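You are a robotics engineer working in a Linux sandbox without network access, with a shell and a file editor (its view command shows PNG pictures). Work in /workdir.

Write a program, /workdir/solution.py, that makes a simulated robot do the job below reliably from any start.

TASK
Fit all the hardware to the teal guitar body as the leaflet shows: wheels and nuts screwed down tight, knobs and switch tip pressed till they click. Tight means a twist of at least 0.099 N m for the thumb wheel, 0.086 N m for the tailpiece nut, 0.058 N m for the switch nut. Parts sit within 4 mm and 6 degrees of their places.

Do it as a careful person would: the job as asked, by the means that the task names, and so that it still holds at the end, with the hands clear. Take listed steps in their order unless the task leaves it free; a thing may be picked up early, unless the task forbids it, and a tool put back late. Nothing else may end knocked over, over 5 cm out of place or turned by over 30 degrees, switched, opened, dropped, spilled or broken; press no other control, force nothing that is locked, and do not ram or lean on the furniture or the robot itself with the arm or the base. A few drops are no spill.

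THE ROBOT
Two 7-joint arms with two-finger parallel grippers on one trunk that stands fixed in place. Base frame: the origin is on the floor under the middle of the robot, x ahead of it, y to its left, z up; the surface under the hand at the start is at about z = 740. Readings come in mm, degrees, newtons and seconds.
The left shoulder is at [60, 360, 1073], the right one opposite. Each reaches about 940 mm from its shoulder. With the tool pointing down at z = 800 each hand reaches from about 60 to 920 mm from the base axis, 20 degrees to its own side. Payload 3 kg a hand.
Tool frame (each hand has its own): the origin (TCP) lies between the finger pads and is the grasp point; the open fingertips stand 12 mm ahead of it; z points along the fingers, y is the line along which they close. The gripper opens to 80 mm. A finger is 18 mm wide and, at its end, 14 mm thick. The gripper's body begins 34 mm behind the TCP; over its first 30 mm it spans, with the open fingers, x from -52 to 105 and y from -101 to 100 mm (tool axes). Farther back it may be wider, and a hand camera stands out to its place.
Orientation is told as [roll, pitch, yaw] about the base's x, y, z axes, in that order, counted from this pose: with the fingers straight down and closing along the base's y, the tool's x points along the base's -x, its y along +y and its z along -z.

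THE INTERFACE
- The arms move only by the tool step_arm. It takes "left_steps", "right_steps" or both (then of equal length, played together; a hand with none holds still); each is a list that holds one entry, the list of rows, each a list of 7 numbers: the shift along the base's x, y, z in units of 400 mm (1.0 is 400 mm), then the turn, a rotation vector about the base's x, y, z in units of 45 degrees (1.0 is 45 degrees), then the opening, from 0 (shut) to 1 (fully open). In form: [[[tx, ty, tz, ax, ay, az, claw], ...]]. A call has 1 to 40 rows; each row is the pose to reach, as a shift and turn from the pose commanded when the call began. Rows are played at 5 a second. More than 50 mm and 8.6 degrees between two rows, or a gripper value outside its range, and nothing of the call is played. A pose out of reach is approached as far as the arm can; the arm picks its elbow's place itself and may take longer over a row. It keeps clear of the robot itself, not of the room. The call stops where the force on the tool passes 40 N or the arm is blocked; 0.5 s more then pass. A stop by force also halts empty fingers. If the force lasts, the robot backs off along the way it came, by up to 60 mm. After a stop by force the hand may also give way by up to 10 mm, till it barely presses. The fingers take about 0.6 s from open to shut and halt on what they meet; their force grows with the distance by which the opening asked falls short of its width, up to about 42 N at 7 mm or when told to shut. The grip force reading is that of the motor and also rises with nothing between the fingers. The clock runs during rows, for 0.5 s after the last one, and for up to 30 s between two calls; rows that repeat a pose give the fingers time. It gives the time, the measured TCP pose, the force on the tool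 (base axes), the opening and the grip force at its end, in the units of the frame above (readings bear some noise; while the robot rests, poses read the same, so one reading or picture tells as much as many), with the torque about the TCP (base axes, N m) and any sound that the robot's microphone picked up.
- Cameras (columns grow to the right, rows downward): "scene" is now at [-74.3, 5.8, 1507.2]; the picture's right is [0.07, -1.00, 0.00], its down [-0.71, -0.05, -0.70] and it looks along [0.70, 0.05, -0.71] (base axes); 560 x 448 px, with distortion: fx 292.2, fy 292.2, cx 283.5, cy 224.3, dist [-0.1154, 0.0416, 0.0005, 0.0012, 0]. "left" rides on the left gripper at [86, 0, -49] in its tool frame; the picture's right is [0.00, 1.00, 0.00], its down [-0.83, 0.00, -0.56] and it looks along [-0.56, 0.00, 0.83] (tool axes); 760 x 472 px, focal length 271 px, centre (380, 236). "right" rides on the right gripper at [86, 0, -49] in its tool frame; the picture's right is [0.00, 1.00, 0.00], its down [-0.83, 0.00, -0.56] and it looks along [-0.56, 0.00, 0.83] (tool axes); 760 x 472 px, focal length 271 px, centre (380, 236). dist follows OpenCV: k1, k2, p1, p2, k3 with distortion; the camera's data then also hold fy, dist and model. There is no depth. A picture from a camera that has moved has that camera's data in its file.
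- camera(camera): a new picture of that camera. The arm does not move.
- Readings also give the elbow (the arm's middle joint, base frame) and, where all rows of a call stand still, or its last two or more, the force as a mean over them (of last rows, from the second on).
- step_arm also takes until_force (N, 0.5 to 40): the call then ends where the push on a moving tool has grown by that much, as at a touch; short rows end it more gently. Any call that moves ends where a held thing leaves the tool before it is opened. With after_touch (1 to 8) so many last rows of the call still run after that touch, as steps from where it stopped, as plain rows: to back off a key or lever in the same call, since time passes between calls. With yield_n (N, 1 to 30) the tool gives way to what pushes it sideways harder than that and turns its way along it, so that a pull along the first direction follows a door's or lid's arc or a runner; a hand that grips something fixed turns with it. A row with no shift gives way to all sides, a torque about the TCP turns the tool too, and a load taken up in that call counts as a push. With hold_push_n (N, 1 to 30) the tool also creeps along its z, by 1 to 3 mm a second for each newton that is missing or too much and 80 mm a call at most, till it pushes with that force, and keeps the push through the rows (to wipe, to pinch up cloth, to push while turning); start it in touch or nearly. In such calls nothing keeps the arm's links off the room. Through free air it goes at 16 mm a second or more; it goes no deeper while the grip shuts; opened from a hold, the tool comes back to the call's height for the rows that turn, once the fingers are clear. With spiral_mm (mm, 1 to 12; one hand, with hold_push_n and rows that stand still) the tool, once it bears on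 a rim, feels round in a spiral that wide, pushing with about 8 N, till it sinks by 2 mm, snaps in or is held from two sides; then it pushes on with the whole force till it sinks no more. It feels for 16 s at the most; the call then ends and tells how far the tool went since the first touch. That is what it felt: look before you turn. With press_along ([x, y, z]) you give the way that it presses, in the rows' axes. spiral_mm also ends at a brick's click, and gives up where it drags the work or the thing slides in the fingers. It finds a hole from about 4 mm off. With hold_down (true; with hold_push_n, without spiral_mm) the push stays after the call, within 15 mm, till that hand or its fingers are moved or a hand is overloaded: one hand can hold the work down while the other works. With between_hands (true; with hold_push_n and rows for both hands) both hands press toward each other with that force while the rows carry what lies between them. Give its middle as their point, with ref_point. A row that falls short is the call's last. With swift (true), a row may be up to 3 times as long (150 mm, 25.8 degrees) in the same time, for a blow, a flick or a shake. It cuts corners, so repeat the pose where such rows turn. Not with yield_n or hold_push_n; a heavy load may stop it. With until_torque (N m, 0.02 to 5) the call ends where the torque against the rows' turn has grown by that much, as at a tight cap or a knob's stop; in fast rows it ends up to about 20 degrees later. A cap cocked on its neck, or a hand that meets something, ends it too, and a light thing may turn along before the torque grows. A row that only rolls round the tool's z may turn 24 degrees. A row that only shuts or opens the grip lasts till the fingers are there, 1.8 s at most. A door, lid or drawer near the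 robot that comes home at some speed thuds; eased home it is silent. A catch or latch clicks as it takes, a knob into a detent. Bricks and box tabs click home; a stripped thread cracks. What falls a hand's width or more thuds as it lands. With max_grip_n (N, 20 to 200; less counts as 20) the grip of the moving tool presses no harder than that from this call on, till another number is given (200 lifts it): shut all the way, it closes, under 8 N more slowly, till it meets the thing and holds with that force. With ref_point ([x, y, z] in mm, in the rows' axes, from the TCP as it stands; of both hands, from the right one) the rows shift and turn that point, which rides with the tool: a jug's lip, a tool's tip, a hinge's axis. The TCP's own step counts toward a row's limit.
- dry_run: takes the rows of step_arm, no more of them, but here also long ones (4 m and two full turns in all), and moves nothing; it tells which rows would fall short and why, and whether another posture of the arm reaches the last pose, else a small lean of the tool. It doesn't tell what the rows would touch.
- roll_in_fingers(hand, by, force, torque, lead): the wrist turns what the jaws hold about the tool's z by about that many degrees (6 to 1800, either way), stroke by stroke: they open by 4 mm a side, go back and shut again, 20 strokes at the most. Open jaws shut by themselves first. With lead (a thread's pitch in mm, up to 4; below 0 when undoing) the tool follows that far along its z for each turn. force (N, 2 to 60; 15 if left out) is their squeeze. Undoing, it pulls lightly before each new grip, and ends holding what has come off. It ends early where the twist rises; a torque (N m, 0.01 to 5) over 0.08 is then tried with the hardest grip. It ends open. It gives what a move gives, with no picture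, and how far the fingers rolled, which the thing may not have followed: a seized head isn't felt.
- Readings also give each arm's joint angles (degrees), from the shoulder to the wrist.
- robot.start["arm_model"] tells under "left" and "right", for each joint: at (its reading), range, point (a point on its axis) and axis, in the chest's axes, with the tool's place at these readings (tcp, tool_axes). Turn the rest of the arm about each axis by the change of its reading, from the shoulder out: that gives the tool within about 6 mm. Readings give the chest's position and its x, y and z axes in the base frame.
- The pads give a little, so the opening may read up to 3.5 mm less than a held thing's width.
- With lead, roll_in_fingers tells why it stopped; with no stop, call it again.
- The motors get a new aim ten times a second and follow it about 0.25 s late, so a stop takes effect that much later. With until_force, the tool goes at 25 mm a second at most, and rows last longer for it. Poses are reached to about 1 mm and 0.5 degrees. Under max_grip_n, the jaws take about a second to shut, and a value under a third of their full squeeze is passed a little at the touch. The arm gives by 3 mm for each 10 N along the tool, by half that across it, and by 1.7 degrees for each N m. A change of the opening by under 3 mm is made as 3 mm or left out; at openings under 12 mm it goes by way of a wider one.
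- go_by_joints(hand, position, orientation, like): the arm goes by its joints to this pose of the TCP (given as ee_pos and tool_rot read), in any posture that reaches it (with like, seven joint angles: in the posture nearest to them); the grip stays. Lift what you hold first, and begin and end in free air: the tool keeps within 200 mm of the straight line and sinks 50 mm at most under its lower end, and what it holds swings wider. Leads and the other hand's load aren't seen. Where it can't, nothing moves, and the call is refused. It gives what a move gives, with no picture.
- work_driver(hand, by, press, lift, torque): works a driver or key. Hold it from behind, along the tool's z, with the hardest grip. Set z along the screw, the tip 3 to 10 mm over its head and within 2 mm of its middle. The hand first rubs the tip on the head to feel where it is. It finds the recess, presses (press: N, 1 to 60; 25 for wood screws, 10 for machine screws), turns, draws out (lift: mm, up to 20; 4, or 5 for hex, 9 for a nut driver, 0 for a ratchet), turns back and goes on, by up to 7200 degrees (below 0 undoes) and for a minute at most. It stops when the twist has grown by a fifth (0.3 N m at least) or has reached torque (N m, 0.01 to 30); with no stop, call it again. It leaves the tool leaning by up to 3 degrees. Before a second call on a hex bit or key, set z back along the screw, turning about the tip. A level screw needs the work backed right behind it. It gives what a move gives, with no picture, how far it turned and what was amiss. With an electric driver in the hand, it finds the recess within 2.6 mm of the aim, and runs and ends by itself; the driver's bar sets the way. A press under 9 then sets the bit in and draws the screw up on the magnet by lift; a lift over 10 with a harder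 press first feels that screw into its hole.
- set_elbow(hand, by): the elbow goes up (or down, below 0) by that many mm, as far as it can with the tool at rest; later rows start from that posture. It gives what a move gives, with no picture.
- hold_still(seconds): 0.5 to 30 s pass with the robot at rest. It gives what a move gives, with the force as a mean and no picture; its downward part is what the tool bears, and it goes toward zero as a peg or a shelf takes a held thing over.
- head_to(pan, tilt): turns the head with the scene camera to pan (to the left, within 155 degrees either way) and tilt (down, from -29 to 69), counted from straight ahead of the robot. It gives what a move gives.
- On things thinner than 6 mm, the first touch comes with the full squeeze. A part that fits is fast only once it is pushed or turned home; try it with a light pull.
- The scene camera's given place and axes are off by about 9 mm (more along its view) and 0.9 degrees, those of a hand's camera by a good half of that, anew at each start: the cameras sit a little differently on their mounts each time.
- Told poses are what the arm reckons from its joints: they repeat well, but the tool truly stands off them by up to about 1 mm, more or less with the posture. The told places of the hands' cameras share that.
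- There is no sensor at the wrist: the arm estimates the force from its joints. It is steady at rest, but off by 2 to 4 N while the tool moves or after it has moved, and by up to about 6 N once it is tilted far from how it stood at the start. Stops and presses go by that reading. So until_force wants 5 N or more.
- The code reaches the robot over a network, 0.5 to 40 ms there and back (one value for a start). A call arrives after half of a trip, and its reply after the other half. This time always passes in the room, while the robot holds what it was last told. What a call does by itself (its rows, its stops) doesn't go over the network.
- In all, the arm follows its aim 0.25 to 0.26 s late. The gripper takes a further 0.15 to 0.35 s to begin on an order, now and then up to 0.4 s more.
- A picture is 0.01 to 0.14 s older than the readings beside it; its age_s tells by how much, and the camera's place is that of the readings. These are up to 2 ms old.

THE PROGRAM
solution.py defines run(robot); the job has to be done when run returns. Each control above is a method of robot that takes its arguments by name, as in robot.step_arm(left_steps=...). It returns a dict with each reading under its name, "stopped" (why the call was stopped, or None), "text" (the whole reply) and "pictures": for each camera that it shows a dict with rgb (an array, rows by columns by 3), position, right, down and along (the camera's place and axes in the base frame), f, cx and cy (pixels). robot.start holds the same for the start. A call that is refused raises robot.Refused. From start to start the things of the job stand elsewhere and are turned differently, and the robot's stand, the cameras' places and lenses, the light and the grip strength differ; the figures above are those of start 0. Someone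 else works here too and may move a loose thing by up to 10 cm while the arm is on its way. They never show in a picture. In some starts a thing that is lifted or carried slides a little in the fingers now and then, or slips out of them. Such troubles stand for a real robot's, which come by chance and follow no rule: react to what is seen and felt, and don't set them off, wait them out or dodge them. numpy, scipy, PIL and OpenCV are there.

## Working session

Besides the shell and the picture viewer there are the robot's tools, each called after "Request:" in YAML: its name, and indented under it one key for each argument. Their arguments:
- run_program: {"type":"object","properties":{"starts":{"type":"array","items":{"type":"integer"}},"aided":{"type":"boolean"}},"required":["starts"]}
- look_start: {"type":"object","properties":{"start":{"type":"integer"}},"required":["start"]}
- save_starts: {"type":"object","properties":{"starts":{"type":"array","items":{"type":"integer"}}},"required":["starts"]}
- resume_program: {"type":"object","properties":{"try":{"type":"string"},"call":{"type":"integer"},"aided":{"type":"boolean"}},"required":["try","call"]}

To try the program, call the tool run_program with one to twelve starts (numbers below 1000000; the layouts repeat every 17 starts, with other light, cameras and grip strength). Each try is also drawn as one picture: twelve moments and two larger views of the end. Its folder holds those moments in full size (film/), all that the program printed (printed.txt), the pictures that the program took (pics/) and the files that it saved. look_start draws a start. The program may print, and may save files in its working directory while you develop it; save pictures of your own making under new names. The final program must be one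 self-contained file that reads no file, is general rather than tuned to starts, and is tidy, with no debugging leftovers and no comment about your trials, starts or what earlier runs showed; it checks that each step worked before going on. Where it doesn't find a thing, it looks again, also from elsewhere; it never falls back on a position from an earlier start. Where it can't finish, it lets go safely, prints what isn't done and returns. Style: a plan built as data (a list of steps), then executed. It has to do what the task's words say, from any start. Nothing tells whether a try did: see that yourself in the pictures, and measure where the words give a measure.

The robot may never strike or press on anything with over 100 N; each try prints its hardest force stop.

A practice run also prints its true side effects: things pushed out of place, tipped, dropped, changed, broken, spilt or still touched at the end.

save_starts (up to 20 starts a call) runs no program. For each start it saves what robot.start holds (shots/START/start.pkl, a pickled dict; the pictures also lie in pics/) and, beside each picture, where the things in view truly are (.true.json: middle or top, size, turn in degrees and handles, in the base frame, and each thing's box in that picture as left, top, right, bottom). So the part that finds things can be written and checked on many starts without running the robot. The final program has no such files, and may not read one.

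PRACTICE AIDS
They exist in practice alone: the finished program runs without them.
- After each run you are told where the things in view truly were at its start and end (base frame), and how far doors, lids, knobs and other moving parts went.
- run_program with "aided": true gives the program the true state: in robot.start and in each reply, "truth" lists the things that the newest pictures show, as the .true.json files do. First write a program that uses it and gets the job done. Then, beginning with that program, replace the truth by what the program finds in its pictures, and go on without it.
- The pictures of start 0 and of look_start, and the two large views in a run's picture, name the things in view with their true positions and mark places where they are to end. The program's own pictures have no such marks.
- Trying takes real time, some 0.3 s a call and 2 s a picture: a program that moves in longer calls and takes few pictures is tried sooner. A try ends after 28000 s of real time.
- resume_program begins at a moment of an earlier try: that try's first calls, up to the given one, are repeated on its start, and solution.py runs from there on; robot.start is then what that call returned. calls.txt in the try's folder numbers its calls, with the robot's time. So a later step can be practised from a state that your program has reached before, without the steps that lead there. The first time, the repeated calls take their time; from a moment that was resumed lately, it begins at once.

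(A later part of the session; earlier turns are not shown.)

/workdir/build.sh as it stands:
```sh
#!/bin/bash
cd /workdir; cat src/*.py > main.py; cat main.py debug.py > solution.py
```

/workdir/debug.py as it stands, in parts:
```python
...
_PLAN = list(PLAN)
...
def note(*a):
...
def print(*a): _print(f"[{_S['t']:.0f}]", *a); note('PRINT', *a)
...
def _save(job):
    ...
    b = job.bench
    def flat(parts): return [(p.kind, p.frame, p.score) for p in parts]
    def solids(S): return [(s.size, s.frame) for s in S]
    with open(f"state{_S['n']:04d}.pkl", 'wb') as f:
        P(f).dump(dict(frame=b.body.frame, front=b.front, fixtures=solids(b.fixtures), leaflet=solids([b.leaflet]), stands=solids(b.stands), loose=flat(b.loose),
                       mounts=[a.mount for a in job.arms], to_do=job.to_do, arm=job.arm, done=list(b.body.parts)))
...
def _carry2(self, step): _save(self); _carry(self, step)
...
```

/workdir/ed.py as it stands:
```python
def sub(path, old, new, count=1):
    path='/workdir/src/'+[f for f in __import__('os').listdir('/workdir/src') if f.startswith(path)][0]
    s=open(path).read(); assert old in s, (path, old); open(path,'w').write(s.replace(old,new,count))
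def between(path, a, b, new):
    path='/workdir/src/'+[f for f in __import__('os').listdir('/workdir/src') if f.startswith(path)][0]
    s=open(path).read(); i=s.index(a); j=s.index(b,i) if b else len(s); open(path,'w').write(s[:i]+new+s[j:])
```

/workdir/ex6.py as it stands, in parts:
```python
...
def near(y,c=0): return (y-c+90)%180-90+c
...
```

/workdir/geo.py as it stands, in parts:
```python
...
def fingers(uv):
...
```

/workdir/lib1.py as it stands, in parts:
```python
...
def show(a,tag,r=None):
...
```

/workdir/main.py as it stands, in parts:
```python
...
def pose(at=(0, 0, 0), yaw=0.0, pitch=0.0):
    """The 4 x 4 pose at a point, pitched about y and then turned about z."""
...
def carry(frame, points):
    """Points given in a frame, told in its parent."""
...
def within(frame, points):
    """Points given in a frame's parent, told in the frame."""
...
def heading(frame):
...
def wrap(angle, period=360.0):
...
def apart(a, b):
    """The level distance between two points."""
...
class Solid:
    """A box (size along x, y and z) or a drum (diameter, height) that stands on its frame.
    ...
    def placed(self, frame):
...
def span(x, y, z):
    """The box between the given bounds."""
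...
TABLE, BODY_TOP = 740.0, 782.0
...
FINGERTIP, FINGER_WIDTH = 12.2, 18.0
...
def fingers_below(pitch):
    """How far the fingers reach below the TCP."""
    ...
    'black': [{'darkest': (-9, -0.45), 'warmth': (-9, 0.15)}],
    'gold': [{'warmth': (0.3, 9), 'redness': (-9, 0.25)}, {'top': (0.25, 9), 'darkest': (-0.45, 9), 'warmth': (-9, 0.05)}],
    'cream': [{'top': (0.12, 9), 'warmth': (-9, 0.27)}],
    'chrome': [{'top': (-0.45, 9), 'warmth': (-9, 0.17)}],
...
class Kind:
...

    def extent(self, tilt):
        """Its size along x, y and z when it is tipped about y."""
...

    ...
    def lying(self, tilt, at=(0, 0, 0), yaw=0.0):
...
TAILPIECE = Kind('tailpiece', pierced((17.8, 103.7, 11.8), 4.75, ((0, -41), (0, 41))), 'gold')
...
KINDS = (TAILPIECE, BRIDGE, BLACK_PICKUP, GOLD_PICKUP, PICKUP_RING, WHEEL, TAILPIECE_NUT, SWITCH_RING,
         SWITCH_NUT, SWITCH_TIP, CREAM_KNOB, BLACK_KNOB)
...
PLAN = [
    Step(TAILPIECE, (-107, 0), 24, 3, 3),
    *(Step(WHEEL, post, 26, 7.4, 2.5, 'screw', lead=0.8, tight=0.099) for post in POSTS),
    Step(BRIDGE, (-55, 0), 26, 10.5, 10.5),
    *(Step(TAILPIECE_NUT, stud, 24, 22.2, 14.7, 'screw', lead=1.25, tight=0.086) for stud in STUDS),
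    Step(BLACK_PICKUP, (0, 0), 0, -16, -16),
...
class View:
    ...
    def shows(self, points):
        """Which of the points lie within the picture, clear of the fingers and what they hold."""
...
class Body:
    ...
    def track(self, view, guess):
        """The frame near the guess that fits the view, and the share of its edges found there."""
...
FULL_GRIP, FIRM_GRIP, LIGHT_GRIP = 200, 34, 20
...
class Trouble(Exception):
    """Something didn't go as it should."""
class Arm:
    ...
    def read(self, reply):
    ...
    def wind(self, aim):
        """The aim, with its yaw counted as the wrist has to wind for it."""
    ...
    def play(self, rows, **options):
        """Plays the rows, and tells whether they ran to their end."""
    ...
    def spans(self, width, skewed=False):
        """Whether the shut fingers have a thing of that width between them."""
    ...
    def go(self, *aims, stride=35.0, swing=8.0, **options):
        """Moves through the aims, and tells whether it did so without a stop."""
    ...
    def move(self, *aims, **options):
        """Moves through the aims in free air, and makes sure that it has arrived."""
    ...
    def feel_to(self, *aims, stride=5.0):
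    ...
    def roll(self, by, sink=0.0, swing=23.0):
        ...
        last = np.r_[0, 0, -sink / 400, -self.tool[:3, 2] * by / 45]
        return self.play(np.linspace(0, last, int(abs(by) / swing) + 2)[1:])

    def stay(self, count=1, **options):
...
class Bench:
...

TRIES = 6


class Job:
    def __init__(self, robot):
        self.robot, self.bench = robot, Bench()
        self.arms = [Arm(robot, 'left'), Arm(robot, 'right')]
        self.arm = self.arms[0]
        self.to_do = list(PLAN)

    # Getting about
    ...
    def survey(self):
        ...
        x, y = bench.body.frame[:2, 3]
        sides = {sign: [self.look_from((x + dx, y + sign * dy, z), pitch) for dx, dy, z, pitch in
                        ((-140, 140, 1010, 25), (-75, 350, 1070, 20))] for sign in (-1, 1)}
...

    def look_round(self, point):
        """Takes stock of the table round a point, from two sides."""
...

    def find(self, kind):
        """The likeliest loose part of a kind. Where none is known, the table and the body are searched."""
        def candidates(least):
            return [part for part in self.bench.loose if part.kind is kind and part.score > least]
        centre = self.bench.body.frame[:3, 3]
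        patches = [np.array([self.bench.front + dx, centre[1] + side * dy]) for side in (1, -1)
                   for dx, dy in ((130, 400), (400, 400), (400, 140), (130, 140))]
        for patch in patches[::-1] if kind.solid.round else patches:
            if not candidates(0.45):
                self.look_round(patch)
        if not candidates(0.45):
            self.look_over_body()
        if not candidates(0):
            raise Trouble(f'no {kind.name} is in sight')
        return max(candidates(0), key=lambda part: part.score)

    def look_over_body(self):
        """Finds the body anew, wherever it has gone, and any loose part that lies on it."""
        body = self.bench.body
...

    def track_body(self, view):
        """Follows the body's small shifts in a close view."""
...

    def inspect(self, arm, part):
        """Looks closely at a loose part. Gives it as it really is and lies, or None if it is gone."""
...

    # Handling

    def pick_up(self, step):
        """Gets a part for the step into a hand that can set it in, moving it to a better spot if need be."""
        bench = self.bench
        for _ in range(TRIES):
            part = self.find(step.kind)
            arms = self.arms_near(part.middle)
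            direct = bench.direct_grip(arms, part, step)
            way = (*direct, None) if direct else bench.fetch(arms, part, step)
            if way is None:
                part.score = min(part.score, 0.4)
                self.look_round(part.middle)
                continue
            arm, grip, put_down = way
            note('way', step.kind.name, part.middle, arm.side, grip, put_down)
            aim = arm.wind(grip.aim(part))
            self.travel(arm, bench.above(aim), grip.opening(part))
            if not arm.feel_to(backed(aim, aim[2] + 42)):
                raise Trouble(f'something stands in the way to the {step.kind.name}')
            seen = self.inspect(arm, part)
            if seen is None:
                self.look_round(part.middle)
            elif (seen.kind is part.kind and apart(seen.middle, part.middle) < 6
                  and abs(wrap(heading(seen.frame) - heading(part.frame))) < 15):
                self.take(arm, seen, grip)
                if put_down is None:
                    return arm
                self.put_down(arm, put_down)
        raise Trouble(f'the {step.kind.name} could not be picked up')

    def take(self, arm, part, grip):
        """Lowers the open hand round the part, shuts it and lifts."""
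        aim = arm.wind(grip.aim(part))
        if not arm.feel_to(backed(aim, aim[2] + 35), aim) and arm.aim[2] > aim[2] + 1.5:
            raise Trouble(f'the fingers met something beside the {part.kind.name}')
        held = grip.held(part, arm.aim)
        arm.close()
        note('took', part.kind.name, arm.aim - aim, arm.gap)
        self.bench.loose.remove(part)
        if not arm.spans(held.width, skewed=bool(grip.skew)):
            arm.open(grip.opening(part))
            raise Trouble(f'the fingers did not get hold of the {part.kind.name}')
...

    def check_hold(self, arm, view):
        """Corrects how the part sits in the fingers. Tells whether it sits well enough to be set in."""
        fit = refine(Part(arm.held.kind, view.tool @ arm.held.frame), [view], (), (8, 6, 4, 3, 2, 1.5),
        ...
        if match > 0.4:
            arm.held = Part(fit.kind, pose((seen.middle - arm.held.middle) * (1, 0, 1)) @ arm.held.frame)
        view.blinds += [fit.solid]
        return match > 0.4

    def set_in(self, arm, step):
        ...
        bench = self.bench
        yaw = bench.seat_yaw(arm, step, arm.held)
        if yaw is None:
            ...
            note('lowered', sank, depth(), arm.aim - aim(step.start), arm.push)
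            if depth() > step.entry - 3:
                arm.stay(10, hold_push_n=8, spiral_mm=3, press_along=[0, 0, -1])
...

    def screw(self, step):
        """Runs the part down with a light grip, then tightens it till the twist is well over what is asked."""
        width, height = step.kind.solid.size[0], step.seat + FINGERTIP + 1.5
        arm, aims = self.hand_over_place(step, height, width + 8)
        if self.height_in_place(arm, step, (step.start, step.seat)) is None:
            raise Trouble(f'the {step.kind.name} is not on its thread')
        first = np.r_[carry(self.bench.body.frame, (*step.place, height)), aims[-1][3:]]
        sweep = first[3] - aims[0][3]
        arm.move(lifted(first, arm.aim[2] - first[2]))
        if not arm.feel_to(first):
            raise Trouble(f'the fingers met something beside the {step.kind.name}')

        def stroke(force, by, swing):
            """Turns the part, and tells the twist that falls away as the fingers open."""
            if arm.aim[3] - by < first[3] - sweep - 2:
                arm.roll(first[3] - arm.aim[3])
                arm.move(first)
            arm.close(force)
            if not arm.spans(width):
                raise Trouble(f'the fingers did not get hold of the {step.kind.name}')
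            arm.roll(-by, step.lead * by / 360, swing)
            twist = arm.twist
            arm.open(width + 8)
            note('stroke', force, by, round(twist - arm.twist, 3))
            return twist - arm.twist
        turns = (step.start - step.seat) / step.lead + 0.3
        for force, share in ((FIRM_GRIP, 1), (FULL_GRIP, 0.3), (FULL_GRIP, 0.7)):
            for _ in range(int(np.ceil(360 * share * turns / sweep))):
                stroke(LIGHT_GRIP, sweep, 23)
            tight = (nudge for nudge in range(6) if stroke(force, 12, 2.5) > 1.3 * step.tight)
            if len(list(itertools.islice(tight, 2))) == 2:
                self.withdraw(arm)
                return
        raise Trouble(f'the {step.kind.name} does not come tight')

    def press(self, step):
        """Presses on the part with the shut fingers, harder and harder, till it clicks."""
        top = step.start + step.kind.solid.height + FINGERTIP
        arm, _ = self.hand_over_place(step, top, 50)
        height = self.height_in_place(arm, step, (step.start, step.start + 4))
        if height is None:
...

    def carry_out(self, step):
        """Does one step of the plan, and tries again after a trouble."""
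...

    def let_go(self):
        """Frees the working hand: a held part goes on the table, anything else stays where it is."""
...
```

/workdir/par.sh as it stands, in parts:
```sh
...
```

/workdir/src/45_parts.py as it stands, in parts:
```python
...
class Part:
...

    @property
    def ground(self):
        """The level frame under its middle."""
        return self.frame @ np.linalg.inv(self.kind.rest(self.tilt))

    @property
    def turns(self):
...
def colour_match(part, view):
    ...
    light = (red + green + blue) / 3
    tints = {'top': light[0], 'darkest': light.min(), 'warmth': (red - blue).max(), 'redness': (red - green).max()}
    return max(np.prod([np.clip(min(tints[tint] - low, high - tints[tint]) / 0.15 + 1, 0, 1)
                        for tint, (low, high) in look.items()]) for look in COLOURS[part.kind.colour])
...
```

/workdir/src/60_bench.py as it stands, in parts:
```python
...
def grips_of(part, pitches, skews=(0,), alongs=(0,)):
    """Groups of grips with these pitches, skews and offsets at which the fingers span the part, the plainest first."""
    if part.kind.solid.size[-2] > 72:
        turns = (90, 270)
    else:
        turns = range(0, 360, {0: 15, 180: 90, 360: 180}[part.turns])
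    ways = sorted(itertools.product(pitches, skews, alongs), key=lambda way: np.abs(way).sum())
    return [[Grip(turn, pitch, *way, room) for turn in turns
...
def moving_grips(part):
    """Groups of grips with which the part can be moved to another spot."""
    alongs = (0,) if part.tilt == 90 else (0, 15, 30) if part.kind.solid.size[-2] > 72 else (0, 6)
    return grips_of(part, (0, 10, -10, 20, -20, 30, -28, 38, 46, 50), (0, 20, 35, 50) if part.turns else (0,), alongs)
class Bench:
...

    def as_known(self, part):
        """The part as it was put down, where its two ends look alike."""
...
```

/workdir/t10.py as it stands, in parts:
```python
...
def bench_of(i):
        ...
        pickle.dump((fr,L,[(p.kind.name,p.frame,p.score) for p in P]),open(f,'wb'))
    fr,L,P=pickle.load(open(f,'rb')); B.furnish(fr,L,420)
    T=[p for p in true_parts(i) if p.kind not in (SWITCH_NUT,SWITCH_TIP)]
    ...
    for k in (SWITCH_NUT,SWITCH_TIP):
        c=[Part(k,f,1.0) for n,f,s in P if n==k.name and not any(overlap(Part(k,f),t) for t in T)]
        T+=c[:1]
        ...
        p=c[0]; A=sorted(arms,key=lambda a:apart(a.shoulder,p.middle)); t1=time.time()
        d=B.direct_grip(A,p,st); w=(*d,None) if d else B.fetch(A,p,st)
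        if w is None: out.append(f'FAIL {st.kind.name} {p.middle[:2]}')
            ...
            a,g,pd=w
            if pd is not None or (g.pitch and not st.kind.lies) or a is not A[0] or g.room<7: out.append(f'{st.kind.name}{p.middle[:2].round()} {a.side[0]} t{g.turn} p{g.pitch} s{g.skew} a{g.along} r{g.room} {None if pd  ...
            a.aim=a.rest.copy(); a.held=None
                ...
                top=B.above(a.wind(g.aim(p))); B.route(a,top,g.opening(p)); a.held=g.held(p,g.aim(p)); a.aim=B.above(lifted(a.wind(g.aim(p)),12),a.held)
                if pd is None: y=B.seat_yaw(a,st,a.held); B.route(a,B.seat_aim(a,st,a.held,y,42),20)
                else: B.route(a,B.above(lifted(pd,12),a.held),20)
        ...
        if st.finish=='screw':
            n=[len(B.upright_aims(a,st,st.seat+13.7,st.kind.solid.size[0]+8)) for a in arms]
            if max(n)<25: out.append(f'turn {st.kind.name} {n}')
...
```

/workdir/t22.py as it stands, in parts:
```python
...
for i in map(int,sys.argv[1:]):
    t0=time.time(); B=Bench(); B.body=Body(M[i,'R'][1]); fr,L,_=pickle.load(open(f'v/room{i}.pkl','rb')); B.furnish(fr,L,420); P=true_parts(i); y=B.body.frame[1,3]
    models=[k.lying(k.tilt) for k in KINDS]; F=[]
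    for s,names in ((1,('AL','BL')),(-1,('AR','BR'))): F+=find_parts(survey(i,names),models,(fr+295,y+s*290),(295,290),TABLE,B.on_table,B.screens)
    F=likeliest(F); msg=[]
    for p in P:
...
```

```bash
cd /workdir && cat > /tmp/e.py <<'E'
from ed import *
sub('20','''    def extent(self, tilt):''','''    @property
    def long(self):
        """Whether it is too long to go between the fingers lengthwise."""
        return self.solid.size[-2] > 72

    def extent(self, tilt):''')
sub('60','''    if part.kind.solid.size[-2] > 72:
        turns = (90, 270)
    else:
        turns = range(0, 360, {0: 15, 180: 90, 360: 180}[part.turns])
''','''    turns = (90, 270) if part.kind.long else range(0, 360, {0: 15, 180: 90, 360: 180}[part.turns])
''')
sub('60','if part.kind.solid.size[-2] > 72 else','if part.kind.long else')
sub('60','''    def as_known(self, part):''','''    def exchange(self, part, *others):
        """Takes these, or nothing, in the place of a loose part."""
        self.note_parts([known for known in self.loose if known is not part] + list(others))

    def as_known(self, part):''')
sub('70','''TRIES = 6
''','''TRIES = 6
SPOT_CONTRAST = 0.27
''')
sub('70','''class Job:
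    def __init__(self, robot):''','''class Job:
    """`arm` is the arm at work. Parts of the `upset` kinds may have fallen, and may lie any way up."""

    def __init__(self, robot):''')
sub('70','''        self.to_do = list(PLAN)
''','''        self.to_do, self.upset = list(PLAN), set()
''')
between('70','        sides = {sign: [self.look_from','    def look_round','''        views = {sign: [self.look_from((x + dx, y + sign * dy, z), pitch) for dx, dy, z, pitch in
                        ((-140, 140, 1010, 25), (-75, 350, 1070, 20))] for sign in (-1, 1)}
        wide = [views[-1][1], views[1][1]]
        front = find_table_front(wide, bench.body) or find_table_front(
            [self.look_from((x - 170, y + dy, 1030), 20) for dy in (300, -300)], bench.body)
        if front is None:
            raise Trouble("the table's edge is not in sight")
        sides = [find_table_side(views[sign], front, y, sign) for sign in (-1, 1)]
        leaflet, share = find_leaflet(middle + wide, front + 600, bench.body)
        note('room', front, sides, leaflet[:2, 3], heading(leaflet), share)
        if share > 0.5:
            bench.furnish(front, sides, leaflet, 420)
        else:
            bench.furnish(front, sides, pose((front + 365, y, TABLE)), 700)
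        for sign in (1, -1):
            views[sign].append(self.look_from((x + 75, y + sign * 350, 1020), 0))
            self.take_stock(views[sign], (front + 295, y + sign * 290), (295, 290))

    def take_stock(self, views, centre, half, base=TABLE):
        """Brings the list of loose parts up to date within a patch of the table or of the body's top."""
        bench, wanted = self.bench, [step.kind for step in self.to_do]
        allowed, screens = (bench.on_table, bench.screens) if base == TABLE else (bench.on_body, bench.body.solids)
        kinds = [kind for kind in KINDS if kind in wanted and (base == TABLE or kind in self.upset)]
        models = [kind.lying(tilt) for kind in kinds for tilt in (0, 90) if tilt == kind.tilt
                  or kind in self.upset and not kind.long and kind.solid.height > 4]
        known = [appraise(part, views, screens) if (np.abs(part.middle[:2] - centre) < half).all()
                 and allowed(part.middle) else part for part in bench.loose]
        found = [bench.as_known(part) for part in find_parts(views, models, centre, half, base, allowed, screens)]
        bench.note_parts(likeliest(known + found, wanted))
        note('stock', [(part.kind.name, part.tilt, *part.middle.round().tolist(), round(part.score, 2)) for part in bench.loose])

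''')
between('70','    def find(self, kind):','    def look_over_body','''    def find(self, kind):
        """The likeliest loose part of a kind. Where none is known, the table and the body are searched."""
        def candidates(least):
            return [part for part in self.bench.loose if part.kind is kind and part.score > least]
        middle = self.bench.body.frame[1, 3]
        patches = [np.array([self.bench.front + dx, middle + side * dy]) for side in (1, -1)
                   for dx, dy in ((130, 400), (400, 400), (400, 140), (130, 140))]
        for patch in patches[::-1] if kind.solid.round else patches:
            if not candidates(0.45):
                self.look_round(patch)
        if not candidates(0.45):
            self.upset.add(kind)
            self.look_over_body()
        if not candidates(0):
            raise Trouble(f'no {kind.name} is in sight')
        return max(candidates(0), key=lambda part: part.score)

''')
between('70','    def inspect(self','    # Handling','''    def which_way_up(self, part):
        """The part as it really lies, judged by the end at which its hole or its poles show."""
        face, guesses, contrasts = 1 if part.kind.spots[0][2] else -1, (part, part.reversed), {}
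        for side in (face, -face):
            way = self.bench.viewpoint(self.arms_near(part.middle), part.middle, carry(part.ground, (100 * side, 0, 130)))
            if way is None or max(contrasts.values(), default=0) > 1.5 * SPOT_CONTRAST:
                break
            self.travel(*way, 80)
            view = self.arm.look()
            sight = (view.eye - part.middle) / np.linalg.norm(view.eye - part.middle)
            for guess in guesses:
                if face * guess.frame[:3, 2] @ sight > 0.35:
                    contrast = spot_contrast(refine(guess, [view], reaches=(7, 5, 3, 2, 1.5)), view)
                    contrasts[guess] = max(contrast, contrasts.get(guess, 0))
        note('which way', part.kind.name, part.tilt, [round(contrasts.get(guess, -1), 2) for guess in guesses])
        best = max(guesses, key=lambda guess: contrasts.get(guess, SPOT_CONTRAST))
        self.bench.exchange(part, best)
        return best

    def inspect(self, arm, part):
        """Looks closely at a loose part. Gives it as it really is and lies, or None if it is gone."""
        view, base = arm.look(), part.ground[2, 3]

        def fitted(kind, near):
            guess = kind.lying(part.tilt, (*near.middle[:2], base), heading(part.ground))
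            return appraise(refine(guess, [view], reaches=(7, 5, 3, 2, 1.5) if near is part else (4, 3, 2, 1.5)), [view])
        nearby = [part, *itertools.islice(propose(view, part, part.middle[:2], 16, base), 4)]
        match, fit = max(((shape_match(fit, view)[0], fit) for fit in (fitted(part.kind, near) for near in nearby)),
                         key=lambda pair: pair[0])
        trusted = part.score > 0.65
        fit.score = max(fit.score, 0.8 * match * trusted)
        rivals = [fitted(kind, fit) for kind in KINDS if kind is not part.kind and kind.solid.round == part.solid.round
                  and np.allclose(kind.solid.half[:2], part.solid.half[:2], rtol=0.3) and not part.tilt]
        best = max([fit, *rivals], key=lambda guess: guess.score + 0.1 * (trusted and guess is fit))
        note('inspect', part.kind.name, best.middle, best.middle - part.middle, round(match, 2), [(g.kind.name, round(g.score, 2)) for g in [fit, *rivals]])
        self.bench.exchange(part, *[best] * (best.score > 0.4))
        return best if best.score > 0.4 else None

    def height_in_place(self, arm, step, heights):
        """The height at which the view shows the step's part at its place, near one of these; or None."""
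        view, body = arm.look(), self.bench.body
        self.track_body(view, [step.kind.solid.placed(step.frame(height)) for height in heights])
        screens = [solid.placed(body.frame) for solid in (*body.parts.values(), span((-200, 200), (-150, 150), (-40, -1.5)))]
        fits = [refine(Part(step.kind, body.frame @ step.frame(height)), [view], screens, (4, 3, 2, 1.5),
                       (0.7, 0.7, 1.5, 0.7, 0.7)) for height in heights]
        match, fit = max(((shape_match(fit, view, screens)[0], fit) for fit in fits), key=lambda pair: pair[0])
        match += 0.2 * (step.kind.colour == 'orange') * (colour_match(fit, view) - 0.3)
        x, y, height = within(body.frame, fit.frame[:3, 3])
        note('in place', step.kind.name, round(match, 2), np.array([x - step.place[0], y - step.place[1], height]))
        return height if match > 0.48 and apart((x, y), step.place) < 2.5 else None

''')
between('70','    def track_body(self','    def which_way_up','''    def track_body(self, view, doubtful=()):
        """Follows the body's small shifts in a close view. The doubtful solids may stand on it."""
        body = self.bench.body
        body.doubtful = doubtful
        frame, share = body.track(view, pose((*body.frame[:2, 3], BODY_TOP), heading(body.frame)))
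        note('track', frame[:3, 3], heading(frame), share)
        if share < 0.45:
            raise Trouble('the guitar body is not where it was')
        body.frame = frame

''')
between('70','    def pick_up(self','    def check_hold','''    def pick_up(self, step):
        """Gets a part for the step into a hand that can set it in, moving or righting it first if need be."""
        bench = self.bench
        for _ in range(TRIES + 2):
            part = self.find(step.kind)
            if part.kind.spots and (part.tilt or part.kind in self.upset):
                part = self.which_way_up(part)
            way = bench.way_to_take(self.arms_near(part.middle), part, step)
            if way is None:
                part.score = min(part.score, 0.4)
                self.look_round(part.middle)
                continue
            arm, grip, put_down = way
            note('way', step.kind.name, part.middle, part.tilt, arm.side, grip, put_down)
            aim = arm.wind(grip.aim(part))
            self.travel(arm, bench.above(aim), grip.opening(part))
            if not arm.feel_to(backed(aim, aim[2] + 42)):
                raise Trouble(f'something stands in the way to the {step.kind.name}')
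            seen = self.inspect(arm, part)
            if seen is None:
                self.look_round(part.middle)
            elif (seen.kind is part.kind and apart(seen.middle, part.middle) < 6
                  and abs(wrap(heading(seen.ground) - heading(part.ground))) < 15):
                self.take(arm, seen, grip)
                if put_down is None:
                    return arm
                self.put_down(arm, put_down)
        raise Trouble(f'the {step.kind.name} could not be picked up')

    def take(self, arm, part, grip):
        """Lowers the open hand round the part, shuts it and lifts."""
        aim = arm.wind(grip.aim(part))
        if not arm.feel_to(backed(aim, aim[2] + 35), aim) and arm.aim[2] > aim[2] + 1.5:
            raise Trouble(f'the fingers met something beside the {part.kind.name}')
        if part.middle[2] < aim[2] - fingers_below(aim[4]) + 0.5:
            arm.go(lifted(aim, -1.3))
        held = grip.held(part, arm.aim)
        arm.close()
        note('took', part.kind.name, arm.aim - aim, arm.gap)
        self.bench.exchange(part)
        if not arm.spans(held.width, skewed=bool(grip.skew)):
            arm.open(grip.opening(part))
            raise Trouble(f'the fingers did not get hold of the {part.kind.name}')
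        arm.held = held
        arm.move(lifted(aim, 12), self.bench.above(lifted(aim, 12), held), stride=15)

    def put_down(self, arm, aim):
        """Puts the held part down at the aim, and notes where it lies."""
        held = arm.held
        self.travel(arm, self.bench.above(lifted(aim, 12), held))
        arm.feel_to(lifted(aim, 12), aim)
        if arm.aim[2] > aim[2] + 12:
            self.bench.stands = self.bench.stands + [Solid((30, 20), pose((*aim[:2], TABLE)))]
            raise Trouble('something lies where a part was to be put down')
        at, yaw = carry(arm.tool, held.middle), heading(arm.tool @ held.ground)
        arm.open(arm.gap + 14)
        self.withdraw(arm)
        self.bench.loose.append(held.kind.lying(held.tilt, (*at[:2], TABLE), yaw))
        self.look_round(at)

''')
sub('70','arm.held = Part(fit.kind, pose((seen.middle - arm.held.middle) * (1, 0, 1)) @ arm.held.frame)','arm.held = replace(arm.held, frame=pose((seen.middle - arm.held.middle) * (1, 0, 1)) @ arm.held.frame)')
sub('70','''        """Corrects how the part sits in the fingers. Tells whether it sits well enough to be set in."""''','''        """Corrects how the part sits in the fingers, where the view shows that clearly."""''')
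sub('70','''        view.blinds += [fit.solid]
        return match > 0.4
''','''        view.blinds += [fit.solid]
''')
sub('70','bench.seat_yaw(arm, step, arm.held)','bench.seat_yaw(arm, step, arm.held, -2)')
sub('70','if depth() > step.entry - 3:','if depth() > step.entry - 2:')
between('70','    def screw(self','    def press(self','''    def screw(self, step):
        """Runs the part down with a light grip, then tightens it till the twist is well over what is asked."""
        kind = step.kind
        width, lowest = kind.solid.size[0], step.seat + 0.3 * kind.solid.height + FINGERTIP
        arm, aims = self.hand_over_place(step, lowest, width + 8)
        height = self.height_in_place(arm, step, (step.start, step.seat))
        if height is None:
            raise Trouble(f'the {kind.name} is not on its thread')
        first = np.r_[carry(self.bench.body.frame, (*step.place, lowest + step.lead)), aims[-1][3:]]
        sweep = first[3] - aims[0][3]
        arm.move(lifted(first, arm.aim[2] - first[2]))
        if not arm.feel_to(first):
            raise Trouble(f'the fingers met something beside the {kind.name}')

        def grasp(force):
            arm.close(force)
            if not arm.spans(width):
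                raise Trouble(f'the fingers did not get hold of the {kind.name}')

        def stroke(force, by, swing):
            """Turns the part, and tells the twist that falls away as the fingers open."""
            if arm.aim[3] - by < first[3] - sweep - 2:
                arm.roll(first[3] - arm.aim[3], arm.aim[2] - first[2])
                arm.move(first)
            grasp(force)
            arm.roll(-by, step.lead * by / 360, swing)
            twist = arm.twist
            arm.open(width + 8)
            note('stroke', force, by, round(twist - arm.twist, 3), arm.aim[:3] - first[:3])
            return twist - arm.twist
        turns = (step.start - step.seat) / step.lead + 0.3
        for force, share in ((FIRM_GRIP, 1), (FULL_GRIP, 0.3), (FULL_GRIP, 0.7)):
            for _ in range(int(np.ceil(360 * share * turns / sweep))):
                stroke(LIGHT_GRIP, sweep, 23)
            tight = (count for count in range(6) if stroke(force, 12, 2.5) > step.tight + 0.04)
            if len(list(itertools.islice(tight, 2))) == 2:
                self.withdraw(arm)
                return
            grasp(FIRM_GRIP)
            gripped = arm.aim
            if arm.feel_to(lifted(gripped, 8), stride=1) and arm.spans(width):
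                upside_down = height < (step.start + step.seat) / 2
                loose = kind.lying(180 * upside_down, carry(self.bench.body.frame, (*step.place, height)))
                arm.held = Grip(0).held(loose, gripped)
                raise Trouble(f'the {kind.name} does not take its thread')
            arm.open(width + 8)
            arm.move(gripped)
        raise Trouble(f'the {kind.name} does not come tight')

''')
sub('50','''        return self.play(np.linspace(0, last, int(abs(by) / swing) + 2)[1:])
''','''        if not self.play(np.linspace(0, last, int(abs(by) / swing) + 2)[1:]):
            raise Trouble(f'the {self.side} hand was stopped as it turned')
''')
between('70','    def carry_out(self','    def let_go','''    def recover(self, step, mishap):
        """Frees the hand and sees how things stand after a trouble. Tells whether the part is at its place."""
        self.upset.add(step.kind)
        self.let_go()
        self.look_over_body()
        if self.is_in(step, (step.start, step.seat)):
            return True
        self.look_round(mishap)
        return False

    def carry_out(self, step):
        """Does one step of the plan, and tries again after a trouble."""
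        mishap = None
        for _ in range(TRIES):
            try:
                if mishap is None or not self.recover(step, mishap):
                    for arm in self.arms:
                        arm.clicked = False
                    self.set_in(self.pick_up(step), step)
                if step.finish != 'rest':
                    getattr(self, step.finish)(step)
                if not self.is_in(step, (step.seat,)):
                    raise Trouble(f'the {step.kind.name} is not seated')
                self.bench.body.parts[step] = step.kind.solid.placed(step.frame(step.seat))
                self.to_do.remove(step)
                return
            except Trouble as trouble:
                print(f'{step.kind.name}: {trouble}; looking again')
                mishap = self.arm.aim[:3]
        raise Trouble(f'the {step.kind.name} could not be fitted')

''')
E
PYTHONPATH=. python3 /tmp/e.py
sed -i 's/def flat(parts): return \[(p.kind, p.frame, p.score) for p in parts\]/def flat(parts): return [(p.kind, p.frame, p.tilt, p.score) for p in parts]/; s/front=b.front, fixtures/front=b.front, sides=b.sides, upset=job.upset, fixtures/; s/b.front = d\[.front.\];/b.front = d["front"]; b.sides = d["sides"]; job.upset = d["upset"];/' debug.py
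./build.sh; python3 -c "import main"
cat > /tmp/e2.py <<'E'
s=open('/workdir/t10.py').read()
s=s.replace("fr,L,P=pickle.load(open(f,'rb')); B.furnish(fr,L,420)","fr,L,P=pickle.load(open(f,'rb')); y=B.body.frame[1,3]; B.furnish(fr,[find_table_side(survey(i,n),fr,y,s) for s,n in ((-1,('AR','BR')),(1,('AL','BL')))],L,420)")
s=s.replace("c=[Part(k,f,1.0) for","c=[Part(k,f,k.tilt) for").replace("overlap(Part(k,f),t)","overlap(Part(k,f,k.tilt),t)")
s=s.replace("d=B.direct_grip(A,p,st); w=(*d,None) if d else B.fetch(A,p,st)","w=B.way_to_take(A,p,st)").replace("not st.kind.lies","not st.kind.tilt").replace("B.seat_yaw(a,st,a.held)","B.seat_yaw(a,st,a.held,0)").replace("st.seat+13.7","st.seat+14.6")
open('/workdir/t10.py','w').write(s)
s=open('/workdir/t22.py').read()
s=s.replace("B.furnish(fr,L,420); P=true_parts(i); y=B.body.frame[1,3]","P=true_parts(i); y=B.body.frame[1,3]; B.furnish(fr,[find_table_side(survey(i,n),fr,y,s) for s,n in ((-1,('AR','BR')),(1,('AL','BL')))],L,420)").replace("likeliest(F)","likeliest(F,[st.kind for st in PLAN])")
open('/workdir/t22.py','w').write(s)
E
python3 /tmp/e2.py; time ./par.sh t10.py | cut -c1-420
```

```text
0 12 black pickup[929. 378.] l t0 p-28 s0 a-6 r7 [777. 272. 771.  -0. -28.] 0s | switch nut[ 934. -290.] r t225 p50 s0 a6 r7 [ 727. -154.  756.  -90.   50.] 3s | switch tip[ 594. -228.] r t0 p0 s0 a0 r7 [ 531. -204.  753.  -30.   -0.] 0s
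1 13 tailpiece[926. 437.] l t270 p50 s-50 a-30 r7 [784. 308. 756.  90.  50.] 1s | thumb wheel[ 655. -215.] r t135 p10 s0 a0 r7 None 1s | tailpiece nut[ 694. -296.] r t210 p20 s0 a0 r7 None 2s | switch tip[ 641. -169.] r t180 p0 s0 a0 r7 [ 700. -149.  753.  120.   -0.] 0s | cream knob[ 901. -244.] r t120 p-28 s0 a0 r7 [ 672. -177.  756.   30.  -28.] 1s
2 14 bridge[739. 208.] l t90 p-20 s-50 a30 r7 [601. 267. 756.  30. -20.] 4s | black pickup[352. 410.] l t270 p10 s0 a0 r7 None 0s | switch tip[ 299. -328.] r t0 p30 s0 a0 r7 [ 500. -247.  756.  -60.   30.] 0s
3 10 thumb wheel[ 352. -336.] r t75 p10 s0 a0 r7 None 1s | bridge[687. 244.] l t90 p10 s20 a0 r7 [604. 255. 755.  60.  10.] 0s | black pickup[343. 373.] l t270 p10 s0 a0 r7 None 0s | switch tip[ 635. -250.] r t180 p0 s-35 a0 r7 [ 604. -277.  753.   90.   -0.] 0s | cream knob[ 362. -401.] r t15 p10 s0 a0 r7 None 0s
4 11 tailpiece[782. 163.] l t270 p0 s0 a-15 r7 [627. 270. 753.  60.  -0.] 0s | bridge[773. 388.] l t270 p-28 s0 a0 r7 [634. 283. 756.  30. -28.] 0s
5 10 thumb wheel[ 279. -168.] r t225 p10 s0 a0 r7 None 0s | gold pickup[326. 305.] l t0 p10 s0 a0 r7 None 0s | switch ring[ 359. -366.] r t105 p10 s0 a0 r7 None 0s | switch tip[ 568. -302.] r t180 p0 s-35 a0 r7 [ 528. -298.  753.  120.   -0.] 0s | cream knob[ 295. -384.] r t135 p20 s0 a0 r7 None 0s
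6 10 tailpiece[753. 271.] l t90 p-20 s0 a0 r7 None 0s | tailpiece nut[ 338. -311.] r t255 p10 s0 a0 r7 None 0s | black pickup[322. 393.] l t90 p10 s0 a0 r7 None 0s | switch tip[ 575. -332.] r t180 p10 s35 a0 r7 [ 528. -299.  755.  120.   10.] 1s | cream knob[ 286. -203.] r t300 p10 s0 a0 r7 None 0s | black knob[ 345. -368.] r t60 p10 s0 a0 r7 None 0s
7 10 switch tip[ 635. -250.] r t180 p0 s0 a0 r7 [ 628. -249.  753.   90.   -0.] 0s
8 9 thumb wheel[ 344. -278.] r t90 p10 s0 a0 r7 None 0s | black pickup[319. 340.] l t180 p20 s0 a0 r7 None 0s | gold pickup[748. 284.] l t270 p-20 s0 a0 r7 None 0s | pickup ring[710. 172.] l t90 p0 s0 a-15 r7 [572. 225. 755.  30.  -0.] 0s
9 10 
10 14 bridge[799. 171.] l t270 p10 s50 a-30 r7 [477. 407. 755.  60.  10.] 3s | tailpiece nut[ 814. -365.] r t90 p-10 s0 a0 r7 None 1s
11 11 thumb wheel[ 637. -364.] r t315 p10 s0 a0 r7 None 1s | tailpiece nut[ 594. -238.] r t165 p20 s0 a0 r7 None 2s
12 11 tailpiece[841. 322.] l t270 p-10 s0 a0 r7 None 0s | bridge[828. 236.] l t90 p-20 s-20 a0 r7 [683. 256. 756.   0. -20.] 1s | switch tip[ 684. -413.] r t0 p0 s0 a0 r7 [ 627. -248.  753.  -60.   -0.] 0s
13 10 tailpiece nut[ 332. -433.] r t90 p10 s0 a0 r7 None 0s | pickup ring[316. 197.] l t90 p10 s0 a0 r7 None 0s | switch ring[ 352. -345.] r t75 p10 s0 a0 r7 None 0s | switch tip[ 399. -436.] r t180 p0 s0 a0 r7 [ 500. -298.  753.  120.   -0.] 0s | cream knob[ 293. -368.] r t255 p20 s0 a0 r7 None 0s
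15 11 tailpiece[861. 315.] l t90 p20 s0 a0 r7 None 0s | bridge[821. 108.] l t90 p-10 s20 a0 r7 [595. 290. 755.  30. -10.] 0s | switch tip[ 501. -394.] r t0 p0 s0 a0 r7 [ 651. -354.  753.  -60.   -0.] 0s
16 13 thumb wheel[ 360. -373.] r t255 p10 s0 a0 r7 None 0s | bridge[770. 138.] l t270 p50 s50 a0 r7 [382. 262. 756. -90.  50.] 3s | tailpiece nut[ 308. -297.] r t135 p10 s0 a0 r7 None 0s | cream knob[ 317. -228.] r t225 p10 s0 a0 r7 None 0s | black knob[ 723. -418.] r t345 p10 s0 a0 r7 None 0s
real	1m31.137s
user	2m54.051s
sys	0m1.273s
```

```bash
cd /workdir && cat > /tmp/e.py <<'E'
from ed import *
sub('70','if part.middle[2] < aim[2] - fingers_below(aim[4]) + 0.5:','if part.ground[2, 3] + part.kind.extent(part.tilt)[2] < aim[2] - fingers_below(aim[4]) + 2:')
E
PYTHONPATH=. python3 /tmp/e.py; ./build.sh
cat > t24.py <<'E'
# in-place statistics on recorded views: present (as recorded) and absent (next views before set-in)
from off import *
import main,sys,re
LOG=[]
main.note=lambda *a:LOG.append(a)
class A:
    def __init__(s,v): s.v=v
    def look(s): return s.v
def test(v,step,heights):
    J=Job.__new__(Job); J.bench=Bench(); J.bench.body=v.body; LOG.clear()
    try: h=J.height_in_place(A(v),step,heights)
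    except Trouble: return ('LOST',LOG[0][3])
    return LOG[1][2],LOG[1][3],LOG[0][3]
for i in sys.argv[1:]:
  for r in runs(f'019_start{i}'):
    for k,m in looks(r,r'in place ([a-z ]+) ([\d.]+) \[(.*)\]'):
        v=W(r,k); n=len(v.body.parts); step=PLAN[n]
        if step.kind.name!=m[1]: continue
        old=float(m[2]); h=float(m[3].split()[2])
        res=test(v,step,(step.start,step.seat) if abs(h-step.seat)>1 and step.start!=step.seat else (step.seat,))
        print(r,k,n,step.kind.name.replace(' ','_'),old,*(res if res[0]=='LOST' else (res[0],res[1].round(1),round(res[2],2))),flush=True)
E
time ./par.sh t24.py > /tmp/ip.txt; grep LOST /tmp/ip.txt; python3 - <<'E'
import collections
D=collections.defaultdict(list)
for l in open('/tmp/ip.txt'):
    a=l.split()
    if a[5]!='LOST': D[a[3]].append((float(a[5]),float(a[4]),a[0][9:],a[1],float(a[-1])))
for k,v in D.items(): v.sort(); print(k,len(v),[f'{a}({b})@{c}:{d}' for a,b,c,d,_ in v if a<0.62][:22],'min track',min(x[-1] for x in v))
E
```

```text
tailpiece 11 [] min track 0.76
thumb_wheel 55 ['0.27(0.33)@13:24', '0.28(0.3)@13:23', '0.35(0.33)@13:25', '0.57(0.5)@8:17', '0.58(0.57)@16:17', '0.58(0.62)@13:35', '0.58(0.65)@5:16', '0.58(0.67)@1:19', '0.59(0.57)@15:20', '0.59(0.69)@10:24', '0.6(0.59)@12:21', '0.6(0.63)@0:25', '0.6(0.63)@1:20', '0.6(0.64)@11:16', '0.61(0.56)@13:36', '0.61(0.59)@13:42', '0.61(0.6)@8:21', '0.61(0.62)@12:16', '0.61(0.62)@8:16', '0.61(0.64)@13:30', '0.61(0.68)@5:20', '0.61(0.7)@0:26'] min track 0.77
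bridge 19 ['0.29(0.33)@11:41', '0.3(0.32)@11:65', '0.32(0.31)@11:42', '0.33(0.28)@8:42', '0.33(0.34)@8:44', '0.35(0.35)@11:43', '0.37(0.34)@11:66', '0.38(0.34)@11:67', '0.41(0.38)@8:43'] min track 0.75
tailpiece_nut 61 ['0.18(0.12)@5:33', '0.18(0.16)@5:32', '0.24(0.26)@5:31', '0.59(0.68)@5:40', '0.6(0.62)@12:37', '0.6(0.65)@8:63', '0.61(0.62)@2:34', '0.61(0.62)@2:39'] min track 0.58
black_pickup 30 ['0.11(0.1)@12:145', '0.12(0.1)@12:167', '0.13(0.11)@12:57', '0.15(0.14)@11:102', '0.21(0.2)@12:79', '0.22(0.19)@12:101', '0.22(0.19)@12:102', '0.22(0.19)@12:122', '0.22(0.19)@12:123', '0.22(0.19)@12:80', '0.23(0.19)@12:78', '0.23(0.2)@12:100', '0.23(0.2)@12:124', '0.25(0.24)@12:146', '0.26(0.25)@12:144', '0.26(0.25)@12:166', '0.26(0.25)@12:58', '0.26(0.26)@12:168', '0.27(0.26)@12:56', '0.27(0.27)@11:103', '0.28(0.27)@11:101'] min track 0.78
gold_pickup 12 ['0.05(0.04)@10:47', '0.05(0.05)@10:49', '0.36(0.36)@10:48'] min track 0.76
pickup_ring 44 ['0.08(0.08)@0:62', '0.1(0.12)@0:60', '0.12(0.11)@0:51', '0.12(0.13)@0:53', '0.14(0.12)@2:50', '0.15(0.14)@2:61', '0.16(0.14)@2:52', '0.17(0.2)@0:61', '0.18(0.17)@8:80', '0.19(0.2)@8:82', '0.2(0.21)@1:46', '0.22(0.25)@1:48', '0.23(0.17)@8:81', '0.23(0.22)@2:59', '0.23(0.23)@0:52', '0.24(0.26)@1:47', '0.27(0.36)@15:51', '0.3(0.31)@15:52', '0.31(0.3)@2:60', '0.31(0.32)@2:51', '0.37(0.37)@15:49', '0.37(0.39)@15:56'] min track 0.76
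switch_ring 9 [] min track 0.69
switch_nut 18 ['0.58(0.55)@10:67', '0.61(0.61)@8:97'] min track 0.65
switch_tip 27 ['0.16(0.3)@15:107', '0.17(0.2)@15:80', '0.2(0.3)@15:84', '0.2(0.33)@15:82', '0.26(0.34)@15:105', '0.29(0.37)@15:83', '0.31(0.28)@15:106'] min track 0.65
cream_knob 36 [] min track 0.73
black_knob 40 ['0.04(0.07)@10:100', '0.07(0.06)@10:88', '0.1(0.14)@10:87', '0.11(0.1)@10:99', '0.12(0.15)@10:101', '0.13(0.16)@10:89'] min track 0.69
real	0m52.080s
user	1m15.287s
sys	0m0.987s
```

```bash
cd /workdir && time ./par.sh t22.py | cut -c1-300
```

```text
0 23 MISS tailpiece [636. 486.] |
1 27 |
2 23 |
3 24 |
4 24 low tailpiece nut 0.62 low black knob 0.59 | switch nut[ 652 -318]0.64 switch tip[ 500 -468]0.46
5 25 |
6 22 low tailpiece nut 0.65 low tailpiece nut 0.64 |
7 22 low black knob 0.64 |
8 26 low tailpiece 0.64 low black knob 0.64 |
9 24 low cream knob 0.64 low black knob 0.61 |
10 25 |
11 24 |
12 23 |
13 25 |
15 25 |
16 20 |
real	3m12.854s
user	6m0.165s
sys	0m12.517s
```

```bash
cd /workdir && cat > /tmp/t.py <<'E'
from off import *
p=[p for p in true_parts(0) if p.kind is TAILPIECE][0]
Vs=survey(0,('AL','BL'))
for v in Vs:
    print('true',shape_match(p,v),colour_match(p,v),v.shows(p.middle[None]))
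    for q in itertools.islice(propose(v,TAILPIECE.lying(0),p.middle[:2],40,TABLE),6):
        r=refine(refine(q,[v],(),(3,2)),Vs,(),(2,1.5))
        print(q.middle-p.middle,heading(q.frame)-heading(p.frame),round(colour_match(q,v),2),r.middle-p.middle,[ (round(shape_match(r,w)[0],2),round(colour_match(r,w),2)) for w in Vs],appraise(r,Vs).score)
r=refine(p,Vs); print(r.middle-p.middle,[ (round(shape_match(r,w)[0],2),round(colour_match(r,w),2)) for w in Vs])
cv2.imwrite('/tmp/o.png',np.hstack([crop(v,p.middle,60,3) for v in Vs])[...,::-1])
E
PYTHONPATH=. python3 /tmp/t.py
```

```text
Traceback (most recent call last):
  File "/tmp/t.py", line 1, in <module>
    from off import *
  File "/workdir/off.py", line 1, in <module>
    from main import *
  File "/workdir/main.py", line 11, in <module>
    import cv2
ModuleNotFoundError: No module named 'cv2'
```

View /tmp/o.png

```text
The path /tmp/o.png does not exist. Please provide a valid path.
```

```bash
cd /workdir && echo $PYTHONPATH; cp /tmp/t.py t25.py; python3 t25.py
```

```text
true (np.float64(0.8170618892669), 1.0) 0.62357324 [ True]
[2. 0. 0.] -2.7066191989888466e-06 0.59 [ 0.54 -0.28 -0.06] [(np.float64(0.81), np.float32(0.35)), (0.0, np.float32(0.0))] 0.2831415862019342
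true (0.0, 0.0) 0.0 [False]
[-0.55  0.15  0.03] [(np.float64(0.83), np.float32(0.95)), (0.0, np.float32(0.0))]
```

View /tmp/o.png

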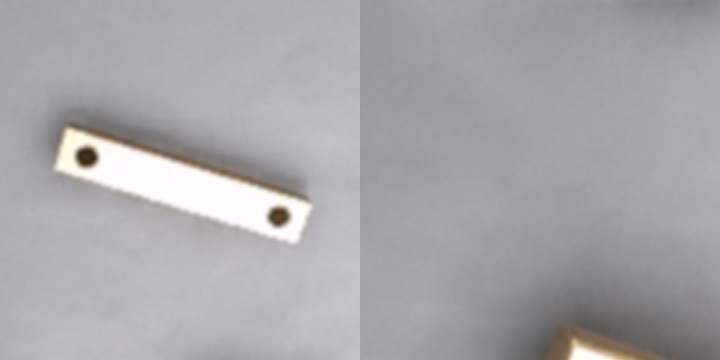

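```bash
cd /workdir && cat > /tmp/e.py <<'E'
from ed import *
sub('20',"""    'gold': [{'warmth': (0.3, 9), 'redness': (-9, 0.25)}, {'top': (0.25, 9), 'darkest': (-0.45, 9), 'warmth': (-9, 0.05)}],""",
"""    'gold': [{'warmth': (0.3, 9), 'redness': (-9, 0.25)},
             {'top': (0.25, 9), 'darkest': (-0.45, 9), 'top warmth': (-9, 0.05)}],""")
sub('45',"""    tints = {'top': light[0], 'darkest': light.min(), 'warmth': (red - blue).max(), 'redness': (red - green).max()}
""","""    tints = {'top': light[0], 'darkest': light.min(), 'redness': (red - green).max(),
             'warmth': (red - blue).max(), 'top warmth': (red - blue)[0]}
""")
E
python3 /tmp/e.py; ./build.sh; python3 t25.py; ./par.sh t22.py | cut -c1-300
```

```text
true (np.float64(0.8170618892669), 1.0) 1.0 [ True]
[2. 0. 0.] -2.7066191989888466e-06 0.98 [ 0.54 -0.28 -0.06] [(np.float64(0.81), np.float32(0.99)), (0.0, np.float32(0.0))] 0.7999669170888382
true (0.0, 0.0) 0.0 [False]
[-0.55  0.15  0.03] [(np.float64(0.83), np.float32(1.0)), (0.0, np.float32(0.0))]
0 21 |
1 23 |
2 17 |
3 23 |
4 23 low tailpiece nut 0.62 low black knob 0.59 | switch nut[ 652 -318]0.64 switch tip[ 500 -468]0.46
5 21 |
6 21 low tailpiece nut 0.65 low tailpiece nut 0.64 |
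7 21 low black knob 0.64 |
8 23 low tailpiece 0.64 low black knob 0.64 |
9 20 low cream knob 0.64 low black knob 0.61 |
10 23 |
11 21 |
12 23 |
13 22 |
15 19 |
16 17 |
```

```bash
cd /workdir && cat >> debug.py <<'E'
FLIPS = {}
class _Flipped(Exception): pass
def _flip(job, step, tilt):
    """Test harness: lays a part on its side / upside down by regrasps, then forgets that."""
    b = job.bench; part = job.find(step.kind); job.upset.add(step.kind); b.exchange(part, part.reversed); at = [part.middle]
    def find(kind):
        part = min((p for p in b.loose if p.kind is kind), key=lambda p: apart(p.middle, at[0]))
        if part.tilt == 180 - tilt: raise _Flipped
        return part
    def put_down(arm, aim): at[0] = aim[:3]; Job.put_down(job, arm, aim)
    def as_known(part):
        return part.reversed if any(k.kind is part.kind and apart(k.middle, part.middle) < 15 and k.frame[:3, 2] @ part.frame[:3, 2] < -0.5 for k in b.loose) else part
    job.find, job.put_down, job.which_way_up, b.as_known = find, put_down, lambda p: p, as_known
    try: job.pick_up(step)
    except _Flipped: pass
    del job.find, job.put_down, job.which_way_up, b.as_known
    b.loose = [p for p in b.loose if apart(p.middle, at[0]) > 30]; note('FLIPPED', step.kind.name, tilt); job.look_round(at[0])
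def _carry3(self, step):
    import os, re
    global TRIES
    tilt = FLIPS.get((int(re.search(r'start(\d+)', os.getcwd())[1]), _PLAN.index(step))) if FLIPS else None
    if tilt: TRIES = 4; _flip(self, step, tilt)
    _carry2(self, step)
Job.carry_out = _carry3
E
./build.sh; cat >> solution.py <<'E'
SUBSETS = {2:[0,4,5,12],5:[0,4,5,12],8:[0,4,5,12],10:[0,4,5,12],11:[0,4,5,12],16:[0,4,5,12],1:[1,2],3:[13,14,15,16],4:[6,7],6:[0,4,5],7:[10,11,12],9:[7,15,16]}
FLIPS = {(1,2):180,(3,14):180,(3,16):90,(4,6):180,(4,7):180,(6,5):180,(7,11):180,(9,16):180,(9,7):90}
E
```

```text
(no output)
```

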